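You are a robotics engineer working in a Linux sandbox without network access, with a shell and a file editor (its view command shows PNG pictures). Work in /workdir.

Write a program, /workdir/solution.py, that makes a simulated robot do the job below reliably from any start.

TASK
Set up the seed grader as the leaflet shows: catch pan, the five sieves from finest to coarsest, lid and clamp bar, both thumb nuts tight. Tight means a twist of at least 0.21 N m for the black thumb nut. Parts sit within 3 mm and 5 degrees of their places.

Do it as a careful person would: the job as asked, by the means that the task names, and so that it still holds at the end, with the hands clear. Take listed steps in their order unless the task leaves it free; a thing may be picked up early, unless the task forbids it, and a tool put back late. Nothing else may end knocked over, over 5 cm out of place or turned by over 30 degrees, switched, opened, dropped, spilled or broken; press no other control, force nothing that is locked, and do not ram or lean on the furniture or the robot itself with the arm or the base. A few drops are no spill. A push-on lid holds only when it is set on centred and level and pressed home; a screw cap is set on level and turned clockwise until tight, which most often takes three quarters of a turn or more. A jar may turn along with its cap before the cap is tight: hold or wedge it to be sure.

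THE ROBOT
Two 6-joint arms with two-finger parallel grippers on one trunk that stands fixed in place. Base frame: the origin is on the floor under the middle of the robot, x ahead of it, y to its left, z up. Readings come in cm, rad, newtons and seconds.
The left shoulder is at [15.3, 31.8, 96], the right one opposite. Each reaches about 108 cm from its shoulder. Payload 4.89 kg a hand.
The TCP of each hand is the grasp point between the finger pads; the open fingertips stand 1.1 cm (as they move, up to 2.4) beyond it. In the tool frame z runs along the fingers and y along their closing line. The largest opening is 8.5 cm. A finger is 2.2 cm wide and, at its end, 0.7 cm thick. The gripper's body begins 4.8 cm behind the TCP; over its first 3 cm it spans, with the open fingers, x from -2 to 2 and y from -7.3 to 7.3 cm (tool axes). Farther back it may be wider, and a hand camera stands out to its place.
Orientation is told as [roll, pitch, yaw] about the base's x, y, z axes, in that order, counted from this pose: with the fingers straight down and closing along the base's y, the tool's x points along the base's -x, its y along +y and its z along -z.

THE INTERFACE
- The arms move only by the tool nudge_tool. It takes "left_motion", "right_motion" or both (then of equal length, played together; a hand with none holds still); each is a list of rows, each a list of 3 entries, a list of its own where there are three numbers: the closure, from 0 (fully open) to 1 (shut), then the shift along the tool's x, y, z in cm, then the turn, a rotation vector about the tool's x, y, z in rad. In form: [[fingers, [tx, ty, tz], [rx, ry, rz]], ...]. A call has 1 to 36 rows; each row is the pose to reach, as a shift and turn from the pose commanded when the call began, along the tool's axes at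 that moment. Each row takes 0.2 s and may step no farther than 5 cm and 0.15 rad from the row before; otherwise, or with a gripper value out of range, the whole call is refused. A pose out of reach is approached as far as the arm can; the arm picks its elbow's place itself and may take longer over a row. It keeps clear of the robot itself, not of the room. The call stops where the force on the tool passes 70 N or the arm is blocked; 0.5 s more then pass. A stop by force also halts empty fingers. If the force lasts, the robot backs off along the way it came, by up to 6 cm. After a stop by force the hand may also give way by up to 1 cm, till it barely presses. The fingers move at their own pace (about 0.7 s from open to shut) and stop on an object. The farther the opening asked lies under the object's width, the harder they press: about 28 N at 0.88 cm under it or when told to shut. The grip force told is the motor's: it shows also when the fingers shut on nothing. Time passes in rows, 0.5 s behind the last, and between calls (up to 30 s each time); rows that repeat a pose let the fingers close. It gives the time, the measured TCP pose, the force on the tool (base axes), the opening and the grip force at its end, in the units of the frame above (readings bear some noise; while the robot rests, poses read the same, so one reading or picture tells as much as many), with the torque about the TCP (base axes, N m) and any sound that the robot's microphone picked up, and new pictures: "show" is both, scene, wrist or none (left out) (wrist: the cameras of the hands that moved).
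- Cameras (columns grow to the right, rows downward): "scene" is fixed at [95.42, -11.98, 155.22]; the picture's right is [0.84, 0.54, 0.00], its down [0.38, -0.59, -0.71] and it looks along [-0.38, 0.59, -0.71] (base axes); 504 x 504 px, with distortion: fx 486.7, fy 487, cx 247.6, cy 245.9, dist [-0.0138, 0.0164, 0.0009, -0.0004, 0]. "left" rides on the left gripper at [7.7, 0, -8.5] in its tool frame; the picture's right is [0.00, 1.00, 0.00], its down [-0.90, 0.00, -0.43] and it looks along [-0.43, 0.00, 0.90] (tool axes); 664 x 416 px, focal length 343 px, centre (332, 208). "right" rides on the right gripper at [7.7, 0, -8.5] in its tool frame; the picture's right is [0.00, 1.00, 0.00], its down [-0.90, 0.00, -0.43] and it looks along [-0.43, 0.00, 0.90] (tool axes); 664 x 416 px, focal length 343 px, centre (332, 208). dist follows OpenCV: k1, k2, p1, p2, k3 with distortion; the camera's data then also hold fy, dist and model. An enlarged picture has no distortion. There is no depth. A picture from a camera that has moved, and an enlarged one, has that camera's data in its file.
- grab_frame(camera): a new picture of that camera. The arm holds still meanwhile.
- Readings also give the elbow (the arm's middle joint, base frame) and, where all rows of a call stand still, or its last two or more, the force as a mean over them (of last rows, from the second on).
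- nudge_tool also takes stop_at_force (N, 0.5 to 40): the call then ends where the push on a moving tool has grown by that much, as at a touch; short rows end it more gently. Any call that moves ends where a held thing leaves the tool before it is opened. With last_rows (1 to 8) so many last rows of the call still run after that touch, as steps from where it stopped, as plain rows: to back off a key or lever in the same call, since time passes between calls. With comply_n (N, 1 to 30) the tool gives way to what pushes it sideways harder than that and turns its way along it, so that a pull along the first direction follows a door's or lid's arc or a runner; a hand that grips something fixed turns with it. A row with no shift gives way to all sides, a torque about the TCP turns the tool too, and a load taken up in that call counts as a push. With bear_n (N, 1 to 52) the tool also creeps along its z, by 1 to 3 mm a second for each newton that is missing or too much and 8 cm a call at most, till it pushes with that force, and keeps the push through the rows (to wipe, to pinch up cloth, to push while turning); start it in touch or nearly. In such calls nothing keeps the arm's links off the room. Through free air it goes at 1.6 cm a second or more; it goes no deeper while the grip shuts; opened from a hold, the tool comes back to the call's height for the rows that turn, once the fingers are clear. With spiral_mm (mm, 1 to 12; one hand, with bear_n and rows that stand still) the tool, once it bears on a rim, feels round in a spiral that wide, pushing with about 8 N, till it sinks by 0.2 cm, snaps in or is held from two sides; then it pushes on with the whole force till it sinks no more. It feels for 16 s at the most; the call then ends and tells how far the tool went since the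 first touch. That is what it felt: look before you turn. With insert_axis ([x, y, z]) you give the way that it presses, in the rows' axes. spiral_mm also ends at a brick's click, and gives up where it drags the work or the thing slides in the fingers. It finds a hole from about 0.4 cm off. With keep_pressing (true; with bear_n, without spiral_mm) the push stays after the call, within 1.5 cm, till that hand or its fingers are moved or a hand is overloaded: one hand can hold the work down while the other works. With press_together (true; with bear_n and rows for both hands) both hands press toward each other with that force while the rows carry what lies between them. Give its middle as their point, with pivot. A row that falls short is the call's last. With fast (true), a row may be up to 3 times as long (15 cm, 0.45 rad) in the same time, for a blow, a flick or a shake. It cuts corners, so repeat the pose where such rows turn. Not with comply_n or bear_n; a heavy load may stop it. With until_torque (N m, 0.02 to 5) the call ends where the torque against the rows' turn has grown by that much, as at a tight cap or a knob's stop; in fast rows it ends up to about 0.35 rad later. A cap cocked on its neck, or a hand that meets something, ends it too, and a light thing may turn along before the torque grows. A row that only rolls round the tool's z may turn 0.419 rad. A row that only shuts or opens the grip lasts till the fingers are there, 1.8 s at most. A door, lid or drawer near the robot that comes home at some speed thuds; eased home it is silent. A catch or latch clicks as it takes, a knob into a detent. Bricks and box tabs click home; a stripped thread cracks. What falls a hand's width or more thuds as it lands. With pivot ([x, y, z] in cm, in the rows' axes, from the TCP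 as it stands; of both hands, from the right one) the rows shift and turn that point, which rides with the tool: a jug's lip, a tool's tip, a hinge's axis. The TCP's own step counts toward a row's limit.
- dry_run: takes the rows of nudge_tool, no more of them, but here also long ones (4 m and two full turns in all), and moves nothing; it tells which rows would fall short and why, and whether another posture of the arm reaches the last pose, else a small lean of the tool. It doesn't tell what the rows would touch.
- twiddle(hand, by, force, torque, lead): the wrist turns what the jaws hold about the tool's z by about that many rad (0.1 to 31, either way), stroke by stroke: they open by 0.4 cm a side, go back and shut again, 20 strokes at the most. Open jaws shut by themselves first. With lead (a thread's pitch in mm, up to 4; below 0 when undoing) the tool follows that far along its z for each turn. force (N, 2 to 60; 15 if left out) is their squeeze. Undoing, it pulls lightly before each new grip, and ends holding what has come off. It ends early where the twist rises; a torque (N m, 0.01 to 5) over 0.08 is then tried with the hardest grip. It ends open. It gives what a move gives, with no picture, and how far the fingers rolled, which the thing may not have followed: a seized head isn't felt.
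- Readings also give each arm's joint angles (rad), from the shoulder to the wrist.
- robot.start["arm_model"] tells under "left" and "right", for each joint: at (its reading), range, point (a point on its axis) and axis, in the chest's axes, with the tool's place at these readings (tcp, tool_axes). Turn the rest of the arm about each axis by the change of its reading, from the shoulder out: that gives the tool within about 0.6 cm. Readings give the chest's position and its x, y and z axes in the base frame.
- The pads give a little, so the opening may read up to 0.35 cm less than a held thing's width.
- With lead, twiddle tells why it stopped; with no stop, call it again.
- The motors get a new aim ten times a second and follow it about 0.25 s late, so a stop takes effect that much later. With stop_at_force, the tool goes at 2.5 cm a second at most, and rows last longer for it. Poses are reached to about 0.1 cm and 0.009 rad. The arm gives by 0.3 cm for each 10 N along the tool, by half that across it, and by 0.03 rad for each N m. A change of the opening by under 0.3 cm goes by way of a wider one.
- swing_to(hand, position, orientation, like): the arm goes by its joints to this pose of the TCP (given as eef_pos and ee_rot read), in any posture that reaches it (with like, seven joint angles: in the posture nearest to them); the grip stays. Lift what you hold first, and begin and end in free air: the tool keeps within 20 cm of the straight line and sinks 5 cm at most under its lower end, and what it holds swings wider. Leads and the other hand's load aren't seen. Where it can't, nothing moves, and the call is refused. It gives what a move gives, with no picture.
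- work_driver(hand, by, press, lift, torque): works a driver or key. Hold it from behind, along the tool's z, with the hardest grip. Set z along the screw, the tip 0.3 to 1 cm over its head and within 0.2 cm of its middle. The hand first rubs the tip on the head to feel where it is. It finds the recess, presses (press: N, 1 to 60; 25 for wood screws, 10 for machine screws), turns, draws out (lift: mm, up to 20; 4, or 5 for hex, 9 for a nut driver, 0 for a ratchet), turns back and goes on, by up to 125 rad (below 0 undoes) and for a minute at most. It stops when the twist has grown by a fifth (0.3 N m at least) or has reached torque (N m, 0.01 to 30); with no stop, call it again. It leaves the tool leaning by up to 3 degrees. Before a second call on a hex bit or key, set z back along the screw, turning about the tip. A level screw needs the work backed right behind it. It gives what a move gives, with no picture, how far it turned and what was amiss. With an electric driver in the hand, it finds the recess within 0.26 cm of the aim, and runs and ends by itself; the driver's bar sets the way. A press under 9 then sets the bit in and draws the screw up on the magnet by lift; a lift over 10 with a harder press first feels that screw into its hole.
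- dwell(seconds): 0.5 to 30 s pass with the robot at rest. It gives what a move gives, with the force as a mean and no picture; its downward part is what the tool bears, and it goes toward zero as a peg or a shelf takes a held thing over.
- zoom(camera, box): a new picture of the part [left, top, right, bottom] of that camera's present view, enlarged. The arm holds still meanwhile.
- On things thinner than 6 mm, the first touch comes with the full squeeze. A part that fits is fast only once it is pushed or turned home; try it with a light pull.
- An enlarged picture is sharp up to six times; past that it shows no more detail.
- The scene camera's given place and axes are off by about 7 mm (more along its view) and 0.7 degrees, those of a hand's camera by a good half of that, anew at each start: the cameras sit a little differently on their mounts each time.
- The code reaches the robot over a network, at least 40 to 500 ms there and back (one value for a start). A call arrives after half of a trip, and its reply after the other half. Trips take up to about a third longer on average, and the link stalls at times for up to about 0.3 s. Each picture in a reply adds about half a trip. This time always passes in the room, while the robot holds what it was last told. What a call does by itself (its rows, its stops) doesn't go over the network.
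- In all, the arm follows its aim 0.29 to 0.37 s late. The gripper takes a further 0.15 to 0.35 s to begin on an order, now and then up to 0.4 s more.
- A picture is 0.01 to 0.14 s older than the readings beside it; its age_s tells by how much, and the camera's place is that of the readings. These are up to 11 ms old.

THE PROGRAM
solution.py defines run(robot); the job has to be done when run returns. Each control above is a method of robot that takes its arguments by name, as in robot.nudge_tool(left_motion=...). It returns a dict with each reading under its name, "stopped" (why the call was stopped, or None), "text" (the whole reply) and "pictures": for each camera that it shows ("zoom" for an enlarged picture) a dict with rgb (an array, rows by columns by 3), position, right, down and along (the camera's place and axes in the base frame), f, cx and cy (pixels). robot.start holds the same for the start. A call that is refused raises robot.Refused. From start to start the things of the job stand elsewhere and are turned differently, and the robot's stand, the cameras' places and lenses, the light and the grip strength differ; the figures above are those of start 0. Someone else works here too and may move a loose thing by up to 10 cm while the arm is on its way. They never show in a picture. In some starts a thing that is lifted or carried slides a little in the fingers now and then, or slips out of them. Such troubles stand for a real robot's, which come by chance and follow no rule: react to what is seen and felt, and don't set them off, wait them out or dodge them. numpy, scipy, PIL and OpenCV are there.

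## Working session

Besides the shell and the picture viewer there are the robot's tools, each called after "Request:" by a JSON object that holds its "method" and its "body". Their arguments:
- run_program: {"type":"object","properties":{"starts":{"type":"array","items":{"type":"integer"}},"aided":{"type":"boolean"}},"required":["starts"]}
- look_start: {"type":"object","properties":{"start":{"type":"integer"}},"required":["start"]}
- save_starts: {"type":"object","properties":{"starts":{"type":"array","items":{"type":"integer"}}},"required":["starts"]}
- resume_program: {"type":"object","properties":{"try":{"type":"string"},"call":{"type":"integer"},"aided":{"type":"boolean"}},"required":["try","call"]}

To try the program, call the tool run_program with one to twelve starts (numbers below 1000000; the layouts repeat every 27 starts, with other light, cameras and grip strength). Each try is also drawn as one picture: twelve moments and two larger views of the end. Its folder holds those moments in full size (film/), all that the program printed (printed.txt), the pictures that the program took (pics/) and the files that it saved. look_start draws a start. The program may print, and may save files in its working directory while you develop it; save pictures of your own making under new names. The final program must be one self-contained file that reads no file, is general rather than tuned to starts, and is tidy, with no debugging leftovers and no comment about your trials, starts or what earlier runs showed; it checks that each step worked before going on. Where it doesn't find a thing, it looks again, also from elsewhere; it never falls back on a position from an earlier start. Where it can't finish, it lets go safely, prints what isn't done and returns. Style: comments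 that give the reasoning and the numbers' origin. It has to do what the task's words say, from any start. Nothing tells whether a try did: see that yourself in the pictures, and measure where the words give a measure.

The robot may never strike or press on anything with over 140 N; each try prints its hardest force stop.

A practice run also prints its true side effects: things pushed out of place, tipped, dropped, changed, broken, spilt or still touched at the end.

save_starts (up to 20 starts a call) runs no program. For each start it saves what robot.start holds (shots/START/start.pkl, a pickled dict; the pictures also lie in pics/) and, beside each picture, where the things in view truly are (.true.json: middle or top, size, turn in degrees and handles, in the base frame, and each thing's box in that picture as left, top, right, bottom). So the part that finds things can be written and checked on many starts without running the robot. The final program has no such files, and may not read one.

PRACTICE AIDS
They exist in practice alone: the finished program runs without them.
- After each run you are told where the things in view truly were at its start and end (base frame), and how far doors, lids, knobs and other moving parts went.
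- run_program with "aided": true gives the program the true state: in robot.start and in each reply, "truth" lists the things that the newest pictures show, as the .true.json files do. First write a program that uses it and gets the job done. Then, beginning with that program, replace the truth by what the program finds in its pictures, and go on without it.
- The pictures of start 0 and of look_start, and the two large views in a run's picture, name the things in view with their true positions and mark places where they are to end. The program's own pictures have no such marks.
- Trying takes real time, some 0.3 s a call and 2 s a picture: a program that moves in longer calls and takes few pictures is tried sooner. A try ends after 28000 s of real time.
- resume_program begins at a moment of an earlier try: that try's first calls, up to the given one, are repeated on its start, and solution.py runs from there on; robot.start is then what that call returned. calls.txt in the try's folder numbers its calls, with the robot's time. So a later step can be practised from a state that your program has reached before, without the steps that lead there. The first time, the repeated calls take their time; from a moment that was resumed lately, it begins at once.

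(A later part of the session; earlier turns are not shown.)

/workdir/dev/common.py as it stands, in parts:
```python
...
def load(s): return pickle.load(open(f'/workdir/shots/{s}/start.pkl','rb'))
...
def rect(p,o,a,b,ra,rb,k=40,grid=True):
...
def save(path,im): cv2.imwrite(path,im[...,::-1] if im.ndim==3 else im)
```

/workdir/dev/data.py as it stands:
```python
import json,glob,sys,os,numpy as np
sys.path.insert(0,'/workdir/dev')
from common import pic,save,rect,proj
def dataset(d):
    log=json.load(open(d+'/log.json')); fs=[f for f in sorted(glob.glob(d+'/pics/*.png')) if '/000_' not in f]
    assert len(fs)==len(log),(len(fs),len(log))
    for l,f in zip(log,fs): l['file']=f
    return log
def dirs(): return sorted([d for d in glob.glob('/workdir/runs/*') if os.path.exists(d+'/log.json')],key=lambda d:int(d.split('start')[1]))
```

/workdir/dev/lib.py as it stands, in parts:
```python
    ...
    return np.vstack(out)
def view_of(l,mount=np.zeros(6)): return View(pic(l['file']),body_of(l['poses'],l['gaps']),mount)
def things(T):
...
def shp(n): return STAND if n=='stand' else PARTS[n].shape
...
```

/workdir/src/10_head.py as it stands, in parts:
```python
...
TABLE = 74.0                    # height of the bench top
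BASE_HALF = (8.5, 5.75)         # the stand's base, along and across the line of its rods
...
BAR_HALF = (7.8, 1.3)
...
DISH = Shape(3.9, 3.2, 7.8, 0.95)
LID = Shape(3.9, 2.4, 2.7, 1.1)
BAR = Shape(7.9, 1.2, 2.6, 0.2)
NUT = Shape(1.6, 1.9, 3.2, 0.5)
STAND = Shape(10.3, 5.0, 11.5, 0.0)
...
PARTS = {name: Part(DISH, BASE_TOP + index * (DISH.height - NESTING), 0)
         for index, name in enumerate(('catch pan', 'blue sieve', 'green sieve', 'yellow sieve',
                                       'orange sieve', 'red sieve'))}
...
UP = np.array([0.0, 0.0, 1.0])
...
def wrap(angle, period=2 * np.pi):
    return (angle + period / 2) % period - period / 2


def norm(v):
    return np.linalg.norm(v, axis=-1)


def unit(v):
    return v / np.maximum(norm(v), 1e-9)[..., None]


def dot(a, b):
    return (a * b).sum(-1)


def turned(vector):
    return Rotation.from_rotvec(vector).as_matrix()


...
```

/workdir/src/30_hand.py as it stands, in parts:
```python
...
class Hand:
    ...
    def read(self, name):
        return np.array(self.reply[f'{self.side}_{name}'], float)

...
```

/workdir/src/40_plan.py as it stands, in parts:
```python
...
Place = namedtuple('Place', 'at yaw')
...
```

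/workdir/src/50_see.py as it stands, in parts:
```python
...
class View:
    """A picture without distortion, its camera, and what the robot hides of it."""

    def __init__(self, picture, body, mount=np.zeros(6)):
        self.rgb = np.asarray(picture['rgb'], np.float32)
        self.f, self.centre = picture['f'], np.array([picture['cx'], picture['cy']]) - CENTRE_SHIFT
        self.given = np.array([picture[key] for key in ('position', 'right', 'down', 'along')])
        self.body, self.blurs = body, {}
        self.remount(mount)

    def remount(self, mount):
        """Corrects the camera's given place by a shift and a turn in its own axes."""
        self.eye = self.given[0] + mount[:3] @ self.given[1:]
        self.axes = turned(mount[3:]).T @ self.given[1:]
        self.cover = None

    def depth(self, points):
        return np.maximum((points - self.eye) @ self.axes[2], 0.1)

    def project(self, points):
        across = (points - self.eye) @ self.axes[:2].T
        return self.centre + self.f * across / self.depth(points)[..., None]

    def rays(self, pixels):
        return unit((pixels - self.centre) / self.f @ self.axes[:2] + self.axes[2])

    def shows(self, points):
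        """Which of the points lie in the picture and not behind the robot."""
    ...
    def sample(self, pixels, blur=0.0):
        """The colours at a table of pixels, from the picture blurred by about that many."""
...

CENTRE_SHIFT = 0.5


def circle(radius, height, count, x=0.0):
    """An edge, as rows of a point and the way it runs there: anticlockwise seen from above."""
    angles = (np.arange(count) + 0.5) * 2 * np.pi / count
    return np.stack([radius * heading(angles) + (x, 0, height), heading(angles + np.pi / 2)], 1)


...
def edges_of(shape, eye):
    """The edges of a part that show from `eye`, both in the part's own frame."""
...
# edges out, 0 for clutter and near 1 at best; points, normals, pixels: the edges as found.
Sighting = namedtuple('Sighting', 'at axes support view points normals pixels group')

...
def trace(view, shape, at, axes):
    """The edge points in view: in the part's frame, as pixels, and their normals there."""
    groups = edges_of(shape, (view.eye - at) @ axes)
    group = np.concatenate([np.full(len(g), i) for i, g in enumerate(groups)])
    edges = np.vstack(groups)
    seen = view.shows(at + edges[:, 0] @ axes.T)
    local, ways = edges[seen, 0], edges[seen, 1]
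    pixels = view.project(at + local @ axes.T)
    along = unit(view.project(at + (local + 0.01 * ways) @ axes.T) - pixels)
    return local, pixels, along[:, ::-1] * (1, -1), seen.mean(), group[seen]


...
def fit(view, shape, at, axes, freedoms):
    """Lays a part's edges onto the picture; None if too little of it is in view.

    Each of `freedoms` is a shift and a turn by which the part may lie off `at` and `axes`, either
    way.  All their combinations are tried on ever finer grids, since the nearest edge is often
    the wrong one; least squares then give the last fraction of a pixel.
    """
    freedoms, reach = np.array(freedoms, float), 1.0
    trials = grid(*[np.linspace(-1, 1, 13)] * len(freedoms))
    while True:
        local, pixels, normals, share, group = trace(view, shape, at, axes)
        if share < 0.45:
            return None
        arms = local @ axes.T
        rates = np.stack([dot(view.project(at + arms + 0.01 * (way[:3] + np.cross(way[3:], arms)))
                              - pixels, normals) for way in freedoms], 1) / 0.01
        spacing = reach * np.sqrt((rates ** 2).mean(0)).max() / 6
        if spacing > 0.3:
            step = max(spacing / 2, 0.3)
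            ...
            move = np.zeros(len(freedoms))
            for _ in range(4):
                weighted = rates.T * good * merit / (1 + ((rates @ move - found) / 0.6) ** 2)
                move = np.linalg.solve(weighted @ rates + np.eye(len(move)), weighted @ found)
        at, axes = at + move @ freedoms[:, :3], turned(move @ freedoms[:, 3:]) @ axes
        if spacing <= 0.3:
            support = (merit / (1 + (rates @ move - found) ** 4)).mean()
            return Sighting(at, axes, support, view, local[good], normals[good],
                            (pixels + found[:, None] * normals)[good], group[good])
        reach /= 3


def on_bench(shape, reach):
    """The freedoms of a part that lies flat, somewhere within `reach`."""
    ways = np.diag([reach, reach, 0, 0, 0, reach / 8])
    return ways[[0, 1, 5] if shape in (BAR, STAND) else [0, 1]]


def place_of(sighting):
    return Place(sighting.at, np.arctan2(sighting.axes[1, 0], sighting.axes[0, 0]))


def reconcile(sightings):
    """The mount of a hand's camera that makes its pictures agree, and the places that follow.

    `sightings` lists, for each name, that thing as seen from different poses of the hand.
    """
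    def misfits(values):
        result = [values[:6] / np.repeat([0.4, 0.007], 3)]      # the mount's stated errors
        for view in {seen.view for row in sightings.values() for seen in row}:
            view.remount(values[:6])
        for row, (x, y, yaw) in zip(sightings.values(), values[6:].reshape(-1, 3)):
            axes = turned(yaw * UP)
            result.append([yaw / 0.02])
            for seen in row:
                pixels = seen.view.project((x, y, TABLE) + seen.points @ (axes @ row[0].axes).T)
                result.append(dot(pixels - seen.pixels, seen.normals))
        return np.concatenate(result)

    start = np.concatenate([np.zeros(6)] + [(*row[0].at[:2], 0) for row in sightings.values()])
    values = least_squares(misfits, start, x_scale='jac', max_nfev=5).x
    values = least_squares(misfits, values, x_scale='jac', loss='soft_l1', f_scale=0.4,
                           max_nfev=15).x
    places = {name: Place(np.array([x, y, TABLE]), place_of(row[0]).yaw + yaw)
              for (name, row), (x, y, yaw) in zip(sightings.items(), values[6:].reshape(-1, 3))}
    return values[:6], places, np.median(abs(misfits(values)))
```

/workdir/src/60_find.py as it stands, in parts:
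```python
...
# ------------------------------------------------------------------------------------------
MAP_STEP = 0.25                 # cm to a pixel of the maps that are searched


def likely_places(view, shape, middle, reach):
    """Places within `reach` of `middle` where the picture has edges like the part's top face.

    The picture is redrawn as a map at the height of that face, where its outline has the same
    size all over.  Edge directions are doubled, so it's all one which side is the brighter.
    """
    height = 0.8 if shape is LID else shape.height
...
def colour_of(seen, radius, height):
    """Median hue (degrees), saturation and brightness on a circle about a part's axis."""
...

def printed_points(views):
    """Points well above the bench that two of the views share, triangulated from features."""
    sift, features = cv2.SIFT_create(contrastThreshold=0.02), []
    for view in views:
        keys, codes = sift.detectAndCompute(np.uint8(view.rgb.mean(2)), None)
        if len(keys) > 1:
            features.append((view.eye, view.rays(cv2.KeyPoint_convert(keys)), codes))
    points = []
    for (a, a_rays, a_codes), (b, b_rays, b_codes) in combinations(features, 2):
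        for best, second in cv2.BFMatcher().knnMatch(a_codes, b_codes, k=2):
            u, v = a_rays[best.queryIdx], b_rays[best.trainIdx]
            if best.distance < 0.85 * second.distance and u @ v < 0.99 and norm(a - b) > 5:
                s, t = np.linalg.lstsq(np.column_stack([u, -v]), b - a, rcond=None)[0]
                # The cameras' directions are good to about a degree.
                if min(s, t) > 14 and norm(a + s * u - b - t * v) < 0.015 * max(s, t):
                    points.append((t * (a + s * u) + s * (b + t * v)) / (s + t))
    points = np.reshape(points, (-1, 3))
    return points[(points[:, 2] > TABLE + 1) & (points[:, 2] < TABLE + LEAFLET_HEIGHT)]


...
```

```bash
cd /workdir && python3 - <<'EOF'
import re
p='src/50_see.py'; s=open(p).read()
s=s.replace('''    def __init__(self, picture, body, mount=np.zeros(6)):
        self.rgb = np.asarray(picture['rgb'], np.float32)
        self.f, self.centre = picture['f'], np.array([picture['cx'], picture['cy']]) - CENTRE_SHIFT
''','''    def __init__(self, camera, picture, body, mount):
        self.camera, self.rgb = camera, np.asarray(picture['rgb'], np.float32)
        # cx and cy count from the picture's corner, OpenCV from the first pixel's middle.
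        self.f, self.centre = picture['f'], np.array([picture['cx'], picture['cy']]) - 0.5
''')
s=s.replace('''CENTRE_SHIFT = 0.5


''','')
s=s.replace("'at axes support view points normals pixels group'","'at axes support view points normals pixels'")
s=s.replace('''    groups = edges_of(shape, (view.eye - at) @ axes)
    group = np.concatenate([np.full(len(g), i) for i, g in enumerate(groups)])
    edges = np.vstack(groups)
''','''    edges = np.vstack(edges_of(shape, (view.eye - at) @ axes))
''')
s=s.replace(", seen.mean(), group[seen]",", seen.mean()").replace("share, group = trace","share = trace").replace("[good], group[good])","[good])")
i=s.index('def reconcile')
s=s[:i]+'''def reconcile(sightings):
    """The cameras' mounts that make their pictures agree, and the places that follow.

    `sightings` lists, for each name, that thing as seen from different places.
    """
    views = {seen.view for row in sightings.values() for seen in row}
    cameras = sorted({view.camera for view in views})
    # The stated errors of the mounts: 0.7 cm and 0.7 degrees, a good half of that on a hand.
    errors = np.outer([1 if camera == 'scene' else 0.55 for camera in cameras],
                      np.repeat([0.7, 0.012], 3)).ravel()

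    def unpack(values):
        places = [Place(np.array([x, y, TABLE]), yaw)
                  for x, y, yaw in values[len(errors):].reshape(-1, 3)]
        return dict(zip(cameras, values[:len(errors)].reshape(-1, 6))), dict(zip(sightings, places))

    def misfits(values):
        mounts, places = unpack(values)
        result = [values[:len(errors)] / errors]
        for view in views:
            view.remount(mounts[view.camera])
        for name, row in sightings.items():
            at, yaw = places[name]
            result.append([(yaw - place_of(row[0]).yaw) / 0.02])    # round parts show no yaw
            axes = turned(yaw * UP)
            for seen in row:
                way = np.sign(seen.axes[:, 0] @ axes[:, 0])         # both ends look alike
                pixels = seen.view.project(at + seen.points * (way, way, 1) @ axes.T)
                result.append(dot(pixels - seen.pixels, seen.normals))
        return np.concatenate(result)

    values = np.concatenate([0 * errors] + [(*row[0].at[:2], place_of(row[0]).yaw)
                                            for row in sightings.values()])
    for pixels in (3.0, 0.4):           # misfits beyond these count for less
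        values = least_squares(misfits, values, x_scale='jac', loss='soft_l1', f_scale=pixels,
                               max_nfev=10).x
    misfits(values)
    return unpack(values)


'''
open(p,'w').write(s)
p='dev/lib.py'; s=open(p).read()
s=s.replace("View(pic(l['file'])","View(l['cam'],pic(l['file'])"); open(p,'w').write(s)
EOF
cat > dev/t_col.py <<'EOF'
from lib import *
from collections import defaultdict
np.set_printoptions(precision=2,suppress=True,linewidth=200)
M=pickle.load(open('/workdir/dev/mounts.pkl','rb')); R=[]; crops=defaultdict(list)
for d in dirs():
    for l in dataset(d)[1:]:
        v=view_of(l,M.get((d,l['cam']),np.zeros(6)))
        for n,p in things(l['truth']).items():
            if shp(n) is not DISH: continue
            s=fit(v,DISH,p.at,np.eye(3),on_bench(DISH,3 if l['cam']=='scene' else .8))
            if s is None or s.support<.4: continue
            C={}
            for r,h in ((3.7,2.8),(3.8,2.6),(3.8,3.2),(3.7,2.2)):
                P=s.at+circle(r,h,36)[:,0]; k=v.shows(P)
                C[r,h]=(v.sample(v.project(P[k])[None])[0]**(1/2.2),dot(unit((P[k]-s.at)*(1,1,0)),unit(P[k]-v.eye)))
            R.append(dict(d=d,n=n,tag=l['tag'],sup=s.support,C=C,res=v.f/norm(v.eye-s.at),file=l['file'],px=v.project(s.at)))
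            if l['tag']==n:
                q=pic(l['file']); crops[n].append(rect(q,s.at+.8*UP,(1,0,0),(0,1,0),(-4,4),(-4,4),11,False))
pickle.dump(R,open('/workdir/dev/col.pkl','wb'))
k=max(map(len,crops.values()))
save('/workdir/dev/t.png',np.vstack([np.hstack(crops[n]+[crops[n][0]*0]*(k-len(crops[n]))) for n in PARTS if n in crops]))
EOF
cd dev && time python3 t_col.py; cat ../runs/017_start0/pics/004_scene.json; echo; cat ../runs/017_start0/pics/005_zoom.json
```

```text
{"position": [95.42, -11.98, 155.22], "right": [0.8406, 0.5417, 0.0], "down": [0.3833, -0.5949, -0.7065], "along": [-0.3827, 0.5939, -0.7077], "f": 486.7, "cx": 247.6, "cy": 245.9, "fy": 487.0, "dist": [-0.0138, 0.0164, 0.0009, -0.0004, 0], "model": "radial", "age_s": 0.108}
{"position": [95.42, -11.98, 155.22], "right": [0.8406, 0.5417, 0.0], "down": [0.3833, -0.5949, -0.7065], "along": [-0.3827, 0.5939, -0.7077], "f": 873.2, "cx": 445.4, "cy": 442.7, "age_s": 0.089}
real	0m14.304s
user	0m12.926s
sys	0m0.460s
```

View /workdir/dev/t.png

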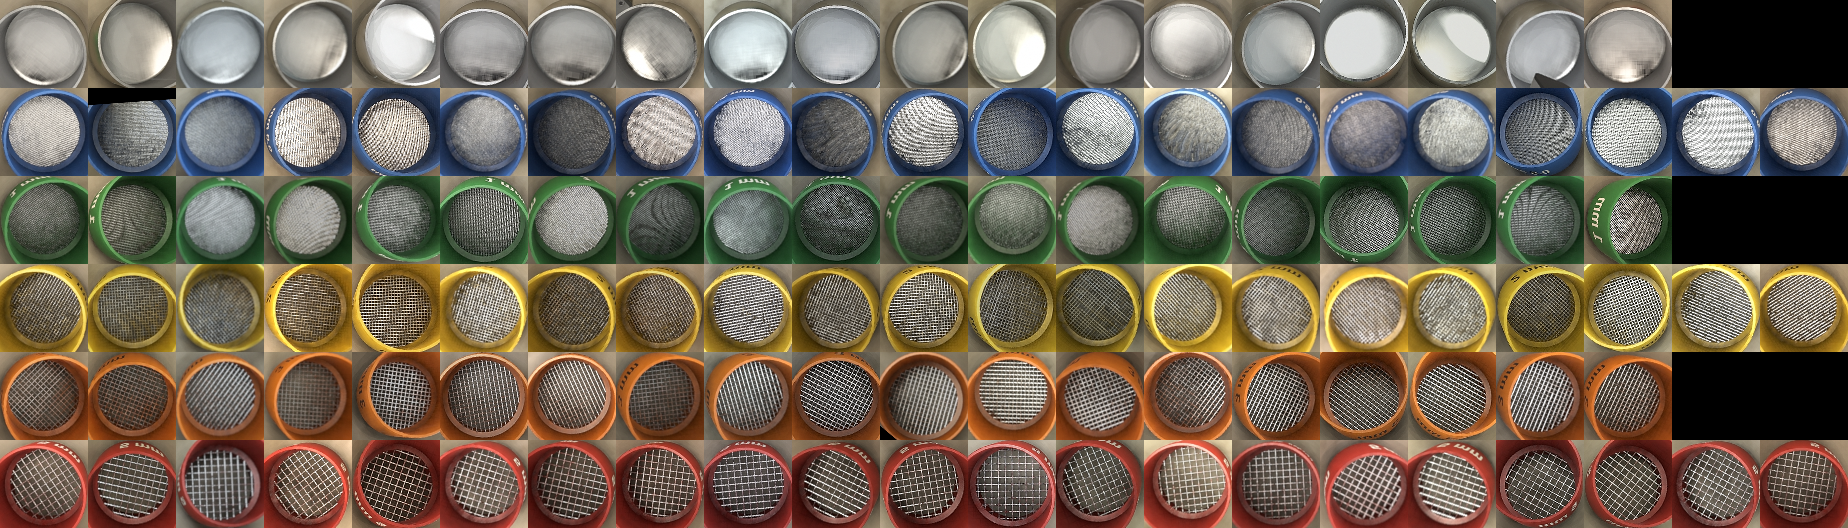

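```bash
cd /workdir/dev && cat > t_col2.py <<'EOF'
from lib import *
np.set_printoptions(precision=2,suppress=True,linewidth=200)
R=pickle.load(open('col.pkl','rb'))
def hsv(c,half):
    c=c+1e-3; c=c/c.max(1,keepdims=True)
    if half: c=c[c.min(1)<=np.median(c.min(1))]
    return cv2.cvtColor(np.float32([[np.median(c,0)]]),cv2.COLOR_RGB2HSV)[0,0]
for key in R[0]['C']:
  for half in (0,1):
    print(key,half)
    for n in list(PARTS)[:6]:
        H=np.array([hsv(r['C'][key][0],half) for r in R if r['n']==n])
        print('   ',n[:6],len(H),np.percentile((H[:,0]+60)%360-60,[0,1,50,99,100]),np.percentile(H[:,1],[0,1,50,99,100]))
EOF
python3 t_col2.py
```

```text
(3.7, 2.8) 0
    catch  171 [ 20.29  22.05  44.69 246.8  284.68] [0.   0.   0.06 0.17 0.23]
    blue s 170 [ 43.61 209.84 216.   219.86 222.68] [0.13 0.24 0.51 0.66 0.67]
    green  125 [103.95 105.81 117.51 129.25 130.64] [0.26 0.32 0.44 0.5  0.52]
    yellow 143 [40.76 41.76 47.97 59.75 59.9 ] [0.13 0.23 0.6  0.8  0.81]
    orange 171 [22.2  22.51 25.3  31.8  34.97] [0.48 0.49 0.66 0.83 0.83]
    red si 168 [1.76 2.78 6.44 9.64 9.85] [0.36 0.44 0.67 0.76 0.76]
(3.7, 2.8) 1
    catch  171 [-40.01  20.47  42.66 228.18 233.84] [0.   0.01 0.08 0.27 0.33]
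    blue s 170 [212.35 213.09 216.99 219.7  220.27] [0.26 0.35 0.6  0.69 0.7 ]
    green  125 [109.63 109.9  119.09 129.25 131.16] [0.33 0.34 0.48 0.52 0.53]
    yellow 143 [40.39 40.75 46.15 59.34 59.61] [0.17 0.37 0.72 0.83 0.83]
    orange 171 [21.23 21.91 24.45 29.85 32.53] [0.52 0.54 0.76 0.85 0.85]
    red si 168 [ 2.    2.56  5.73  8.89 10.03] [0.4  0.49 0.72 0.78 0.79]
(3.8, 2.6) 0
    catch  171 [-50.1  -43.02  43.19 278.41 296.45] [0.   0.   0.07 0.21 0.24]
    blue s 170 [ 44.73 211.58 216.4  219.76 221.63] [0.15 0.29 0.54 0.65 0.66]
    green  125 [104.23 104.92 117.05 128.2  129.19] [0.22 0.34 0.47 0.5  0.52]
    yellow 143 [40.84 42.   46.56 59.59 59.85] [0.32 0.37 0.7  0.8  0.8 ]
    orange 171 [22.6  22.81 25.52 31.5  32.6 ] [0.38 0.44 0.74 0.83 0.83]
    red si 168 [ 1.97  2.97  6.54 10.02 11.05] [0.3  0.43 0.7  0.76 0.76]
(3.8, 2.6) 1
    catch  171 [ 12.58  26.68  40.6  215.42 227.91] [0.   0.01 0.14 0.29 0.31]
    blue s 170 [213.14 213.29 216.88 219.71 219.94] [0.2  0.35 0.6  0.69 0.69]
    green  125 [108.27 108.63 117.82 129.04 129.54] [0.26 0.42 0.48 0.52 0.53]
    yellow 143 [40.43 40.87 45.51 59.66 59.97] [0.4  0.43 0.75 0.83 0.83]
    orange 171 [21.13 21.97 24.81 29.55 31.53] [0.46 0.51 0.78 0.85 0.86]
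    red si 168 [ 1.73  2.24  5.72  8.67 11.06] [0.32 0.49 0.73 0.78 0.78]
(3.8, 3.2) 0
    catch  171 [ -9.62   3.94  44.67 248.17 278.46] [0.   0.   0.05 0.17 0.18]
    blue s 170 [ 45.71 203.82 216.68 226.94 239.23] [0.09 0.11 0.3  0.56 0.58]
    green  125 [ 87.27  90.31 112.   128.77 129.54] [0.2  0.22 0.32 0.46 0.48]
    yellow 143 [40.96 42.77 52.01 60.18 60.89] [0.1  0.11 0.37 0.68 0.72]
    orange 171 [23.4  23.54 26.83 38.11 48.46] [0.26 0.32 0.52 0.72 0.78]
    red si 168 [ 1.51  1.86  9.49 16.79 20.3 ] [0.3  0.34 0.51 0.68 0.69]
(3.8, 3.2) 1
    catch  171 [-11.77  23.69  42.76 212.54 234.88] [0.   0.   0.07 0.24 0.26]
    blue s 170 [200.96 204.49 216.06 221.21 221.59] [0.14 0.21 0.39 0.62 0.68]
    green  125 [ 96.37  99.63 115.15 128.44 130.81] [0.23 0.28 0.35 0.48 0.5 ]
    yellow 143 [40.62 42.81 51.55 59.72 60.  ] [0.12 0.12 0.42 0.77 0.8 ]
    orange 171 [22.64 22.91 26.36 37.26 47.83] [0.28 0.38 0.56 0.81 0.83]
    red si 168 [ 1.87  2.57  7.9  12.06 13.1 ] [0.31 0.37 0.55 0.73 0.76]
(3.7, 2.2) 0
    catch  171 [-42.28 -27.03  43.63 266.12 276.57] [0.   0.01 0.06 0.23 0.24]
    blue s 170 [ 45.85 212.4  216.65 219.8  219.95] [0.15 0.34 0.56 0.65 0.67]
    green  125 [103.25 105.36 116.94 127.71 129.52] [0.28 0.38 0.47 0.52 0.52]
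    yellow 143 [39.93 40.23 45.45 55.9  58.55] [0.37 0.44 0.75 0.81 0.82]
    orange 171 [20.74 21.41 25.33 28.97 29.95] [0.53 0.54 0.78 0.84 0.84]
    red si 168 [2.63 3.07 6.45 9.16 9.55] [0.39 0.5  0.71 0.76 0.77]
(3.7, 2.2) 1
    catch  171 [ 15.92  27.02  40.2  219.03 229.53] [0.01 0.02 0.15 0.31 0.35]
    blue s 170 [ 45.26 214.3  217.62 220.52 221.59] [0.16 0.48 0.61 0.69 0.69]
    green  125 [108.79 109.68 119.43 129.02 129.72] [0.41 0.44 0.49 0.53 0.53]
    yellow 143 [39.11 39.74 44.38 52.14 55.79] [0.48 0.56 0.78 0.84 0.85]
    orange 171 [20.23 21.12 23.88 28.19 28.3 ] [0.65 0.67 0.82 0.86 0.86]
    red si 168 [2.45 2.49 5.41 8.24 8.56] [0.42 0.64 0.74 0.78 0.79]
```

```bash
cd /workdir && python3 - <<'EOF'
p='src/60_find.py'; s=open(p).read()
new='''def kind_of(shape, seen):
    """What a sighting shows, if its edges and colours are right for that shape; else None."""
    if seen is None or seen.support < LEAST_SUPPORT[shape]:
        return None
    if shape is DISH:
        hue, saturation, _ = colour_of(seen, 3.7, 2.2)
        if saturation < GREY:
            return 'catch pan'
        return min(HUES, key=lambda name: abs(wrap(hue - HUES[name], 360)))
    if shape is LID:                    # a dark knob on a white plate
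        plate, knob = colour_of(seen, 3.2, 0.8), colour_of(seen, 0.9, 2.4)
        return 'lid' if plate[1] < GREY and knob[2] < 0.88 * plate[2] else None
    if shape is NUT:                    # black, with a still darker hole
        hole, top, bench = (colour_of(seen, radius, 1.9) for radius in (0.15, 1.0, 2.6))
        return 'nut' if top[1] < GREY and hole[2] < 0.6 * top[2] and top[2] < bench[2] else None
    if shape is BAR:
        return 'clamp bar' if colour_of(seen, 1.0, 1.2)[1] < GREY else None
    return 'stand' if 80 < colour_of(seen, 5.0, 4.4)[0] < 190 else None     # its base is green


def kind(name):
    """The two nuts look alike."""
    return 'nut' if name.endswith('nut') else name


def identify(view, shapes, middle, reach):
    """Kind and sighting of each thing that the view shows on the bench, near `middle`."""
    found = []
    for shape in shapes:
        fits = [fit(view, shape, at, turned(yaw * UP), on_bench(shape, 0.7))
                for at, yaw in likely_places(view, shape, middle, reach)]
        for seen in sorted(filter(None, fits), key=lambda seen: -seen.support):
            what = kind_of(shape, seen)
            if what and not any(overlap(what, seen.at, other, place_of(sighting))
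                                for other, sighting in found):
                found.append((what, seen))
    return found


def overlap(name, at, other, place):
    """Whether a thing at `at` would have its middle within another, or the other way round."""
    away = abs((at - place.at) @ turned(place.yaw * UP))[:2]
    if shape_of(other) in (BAR, STAND):
        return (away < (BAR_HALF if shape_of(other) is BAR else BASE_HALF)).all()
    return norm(away) < min(max(shape_of(name).radius, shape_of(other).radius), DISH.radius)


def shape_of(name):
    return {'stand': STAND, 'nut': NUT}.get(name) or PARTS[name].shape


def printed_points(views):'''
s=s.replace('def printed_points(views):',new)
s=s.replace('''that are searched
''','''that are searched

# The support below which a sighting is clutter.  Shapes are sought in this order, as the
# stand's ring and the lid could pass for a dish, and the lid's knob for a nut.
LEAST_SUPPORT = {STAND: 0.42, LID: 0.66, BAR: 0.57, DISH: 0.42, NUT: 0.58}
HUES = {'red sieve': 6, 'orange sieve': 25, 'yellow sieve': 45, 'green sieve': 117,
        'blue sieve': 217}
GREY = 0.27                     # steel that mirrors the bench stays below this saturation
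''')
open(p,'w').write(s)
EOF
cat > dev/t_id.py <<'EOF'
from lib import *
from multiprocessing import Pool
def job(d):
    out=[]
    for i,l in enumerate(dataset(d)):
        if i==0 or i>13: continue
        v=view_of(l); ray=v.rays(np.array(v.rgb.shape[1::-1])/2*(1,.8 if l['cam']!='scene' else 1)); t=(TABLE-v.eye[2])/ray[2]; T=things(l['truth'])
        t0=time.time(); F=identify(v,LEAST_SUPPORT,v.eye+t*ray,min(t*v.rgb.shape[1]/v.f*.65,45)); dt=time.time()-t0; hit=set()
        def crop(at,r,txt):
            h=int(v.f/v.depth(at)*r); im=cv2.resize(cv2.getRectSubPix(v.rgb.astype(np.uint8),(2*h,2*h),tuple(map(float,np.clip(v.project(at+1.5*UP),0,np.array(v.rgb.shape[1::-1])-1)))),(130,130),interpolation=cv2.INTER_CUBIC)
            cv2.putText(im,txt,(2,12),0,.42,(255,0,255),1); cv2.putText(im,d.split('start')[1]+' %d'%i,(2,125),0,.42,(255,0,255),1); return im
        for w,s in F:
            m=[n for n,p in T.items() if kind(n)==w and norm(p.at-s.at)<4.5]
            hit|=set(m); out.append(('ok' if m else 'false',w,None if m else crop(s.at,shape_of(w).radius*1.3+2,'%s %.2f %d'%(w[:5],s.support,norm(s.at-T['stand'].at))),dt))
        for n,p in T.items():
            if n not in hit and trace(v,shp(n),p.at,turned(p.yaw*UP))[3]>.85:
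                s=fit(v,shp(n),p.at,turned(p.yaw*UP),on_bench(shp(n),3 if i<5 else 1))
                out.append(('miss',n,crop(p.at,shp(n).radius*1.3+2,'%s %.2f %s'%(n[:5],s.support if s else -1,kind_of(shp(n),s))),dt))
    return out
if __name__=='__main__':
    cv2.setNumThreads(1)
    R=sum(Pool(2).map(job,dirs()),[]); from collections import Counter
    print(sorted(Counter((r[0],r[1]) for r in R).items()),np.mean([r[3] for r in R]))
    rows=[]
    for k in ('false','miss'):
        I=[r[2] for r in sorted(R,key=lambda r:r[1]) if r[0]==k]; I=I[::len(I)//75+1]; I+=[I[0]*0]*(-len(I)%15)
        rows+=[np.hstack(I[j:j+15]) for j in range(0,len(I),15)]
    save('/workdir/dev/t.png',np.vstack(rows))
EOF
cd dev && time python3 t_id.py
```

```text
[(('false', 'catch pan'), 38), (('false', 'green sieve'), 2), (('false', 'yellow sieve'), 1), (('miss', 'blue sieve'), 7), (('miss', 'catch pan'), 3), (('miss', 'clamp bar'), 9), (('miss', 'first nut'), 9), (('miss', 'green sieve'), 3), (('miss', 'lid'), 6), (('miss', 'orange sieve'), 5), (('miss', 'red sieve'), 8), (('miss', 'second nut'), 8), (('miss', 'stand'), 16), (('miss', 'yellow sieve'), 4), (('ok', 'blue sieve'), 113), (('ok', 'catch pan'), 98), (('ok', 'clamp bar'), 140), (('ok', 'green sieve'), 60), (('ok', 'lid'), 86), (('ok', 'nut'), 227), (('ok', 'orange sieve'), 87), (('ok', 'red sieve'), 109), (('ok', 'stand'), 108), (('ok', 'yellow sieve'), 95)] 1.368063236012359
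real	2m47.522s
user	5m5.271s
sys	0m3.616s
```

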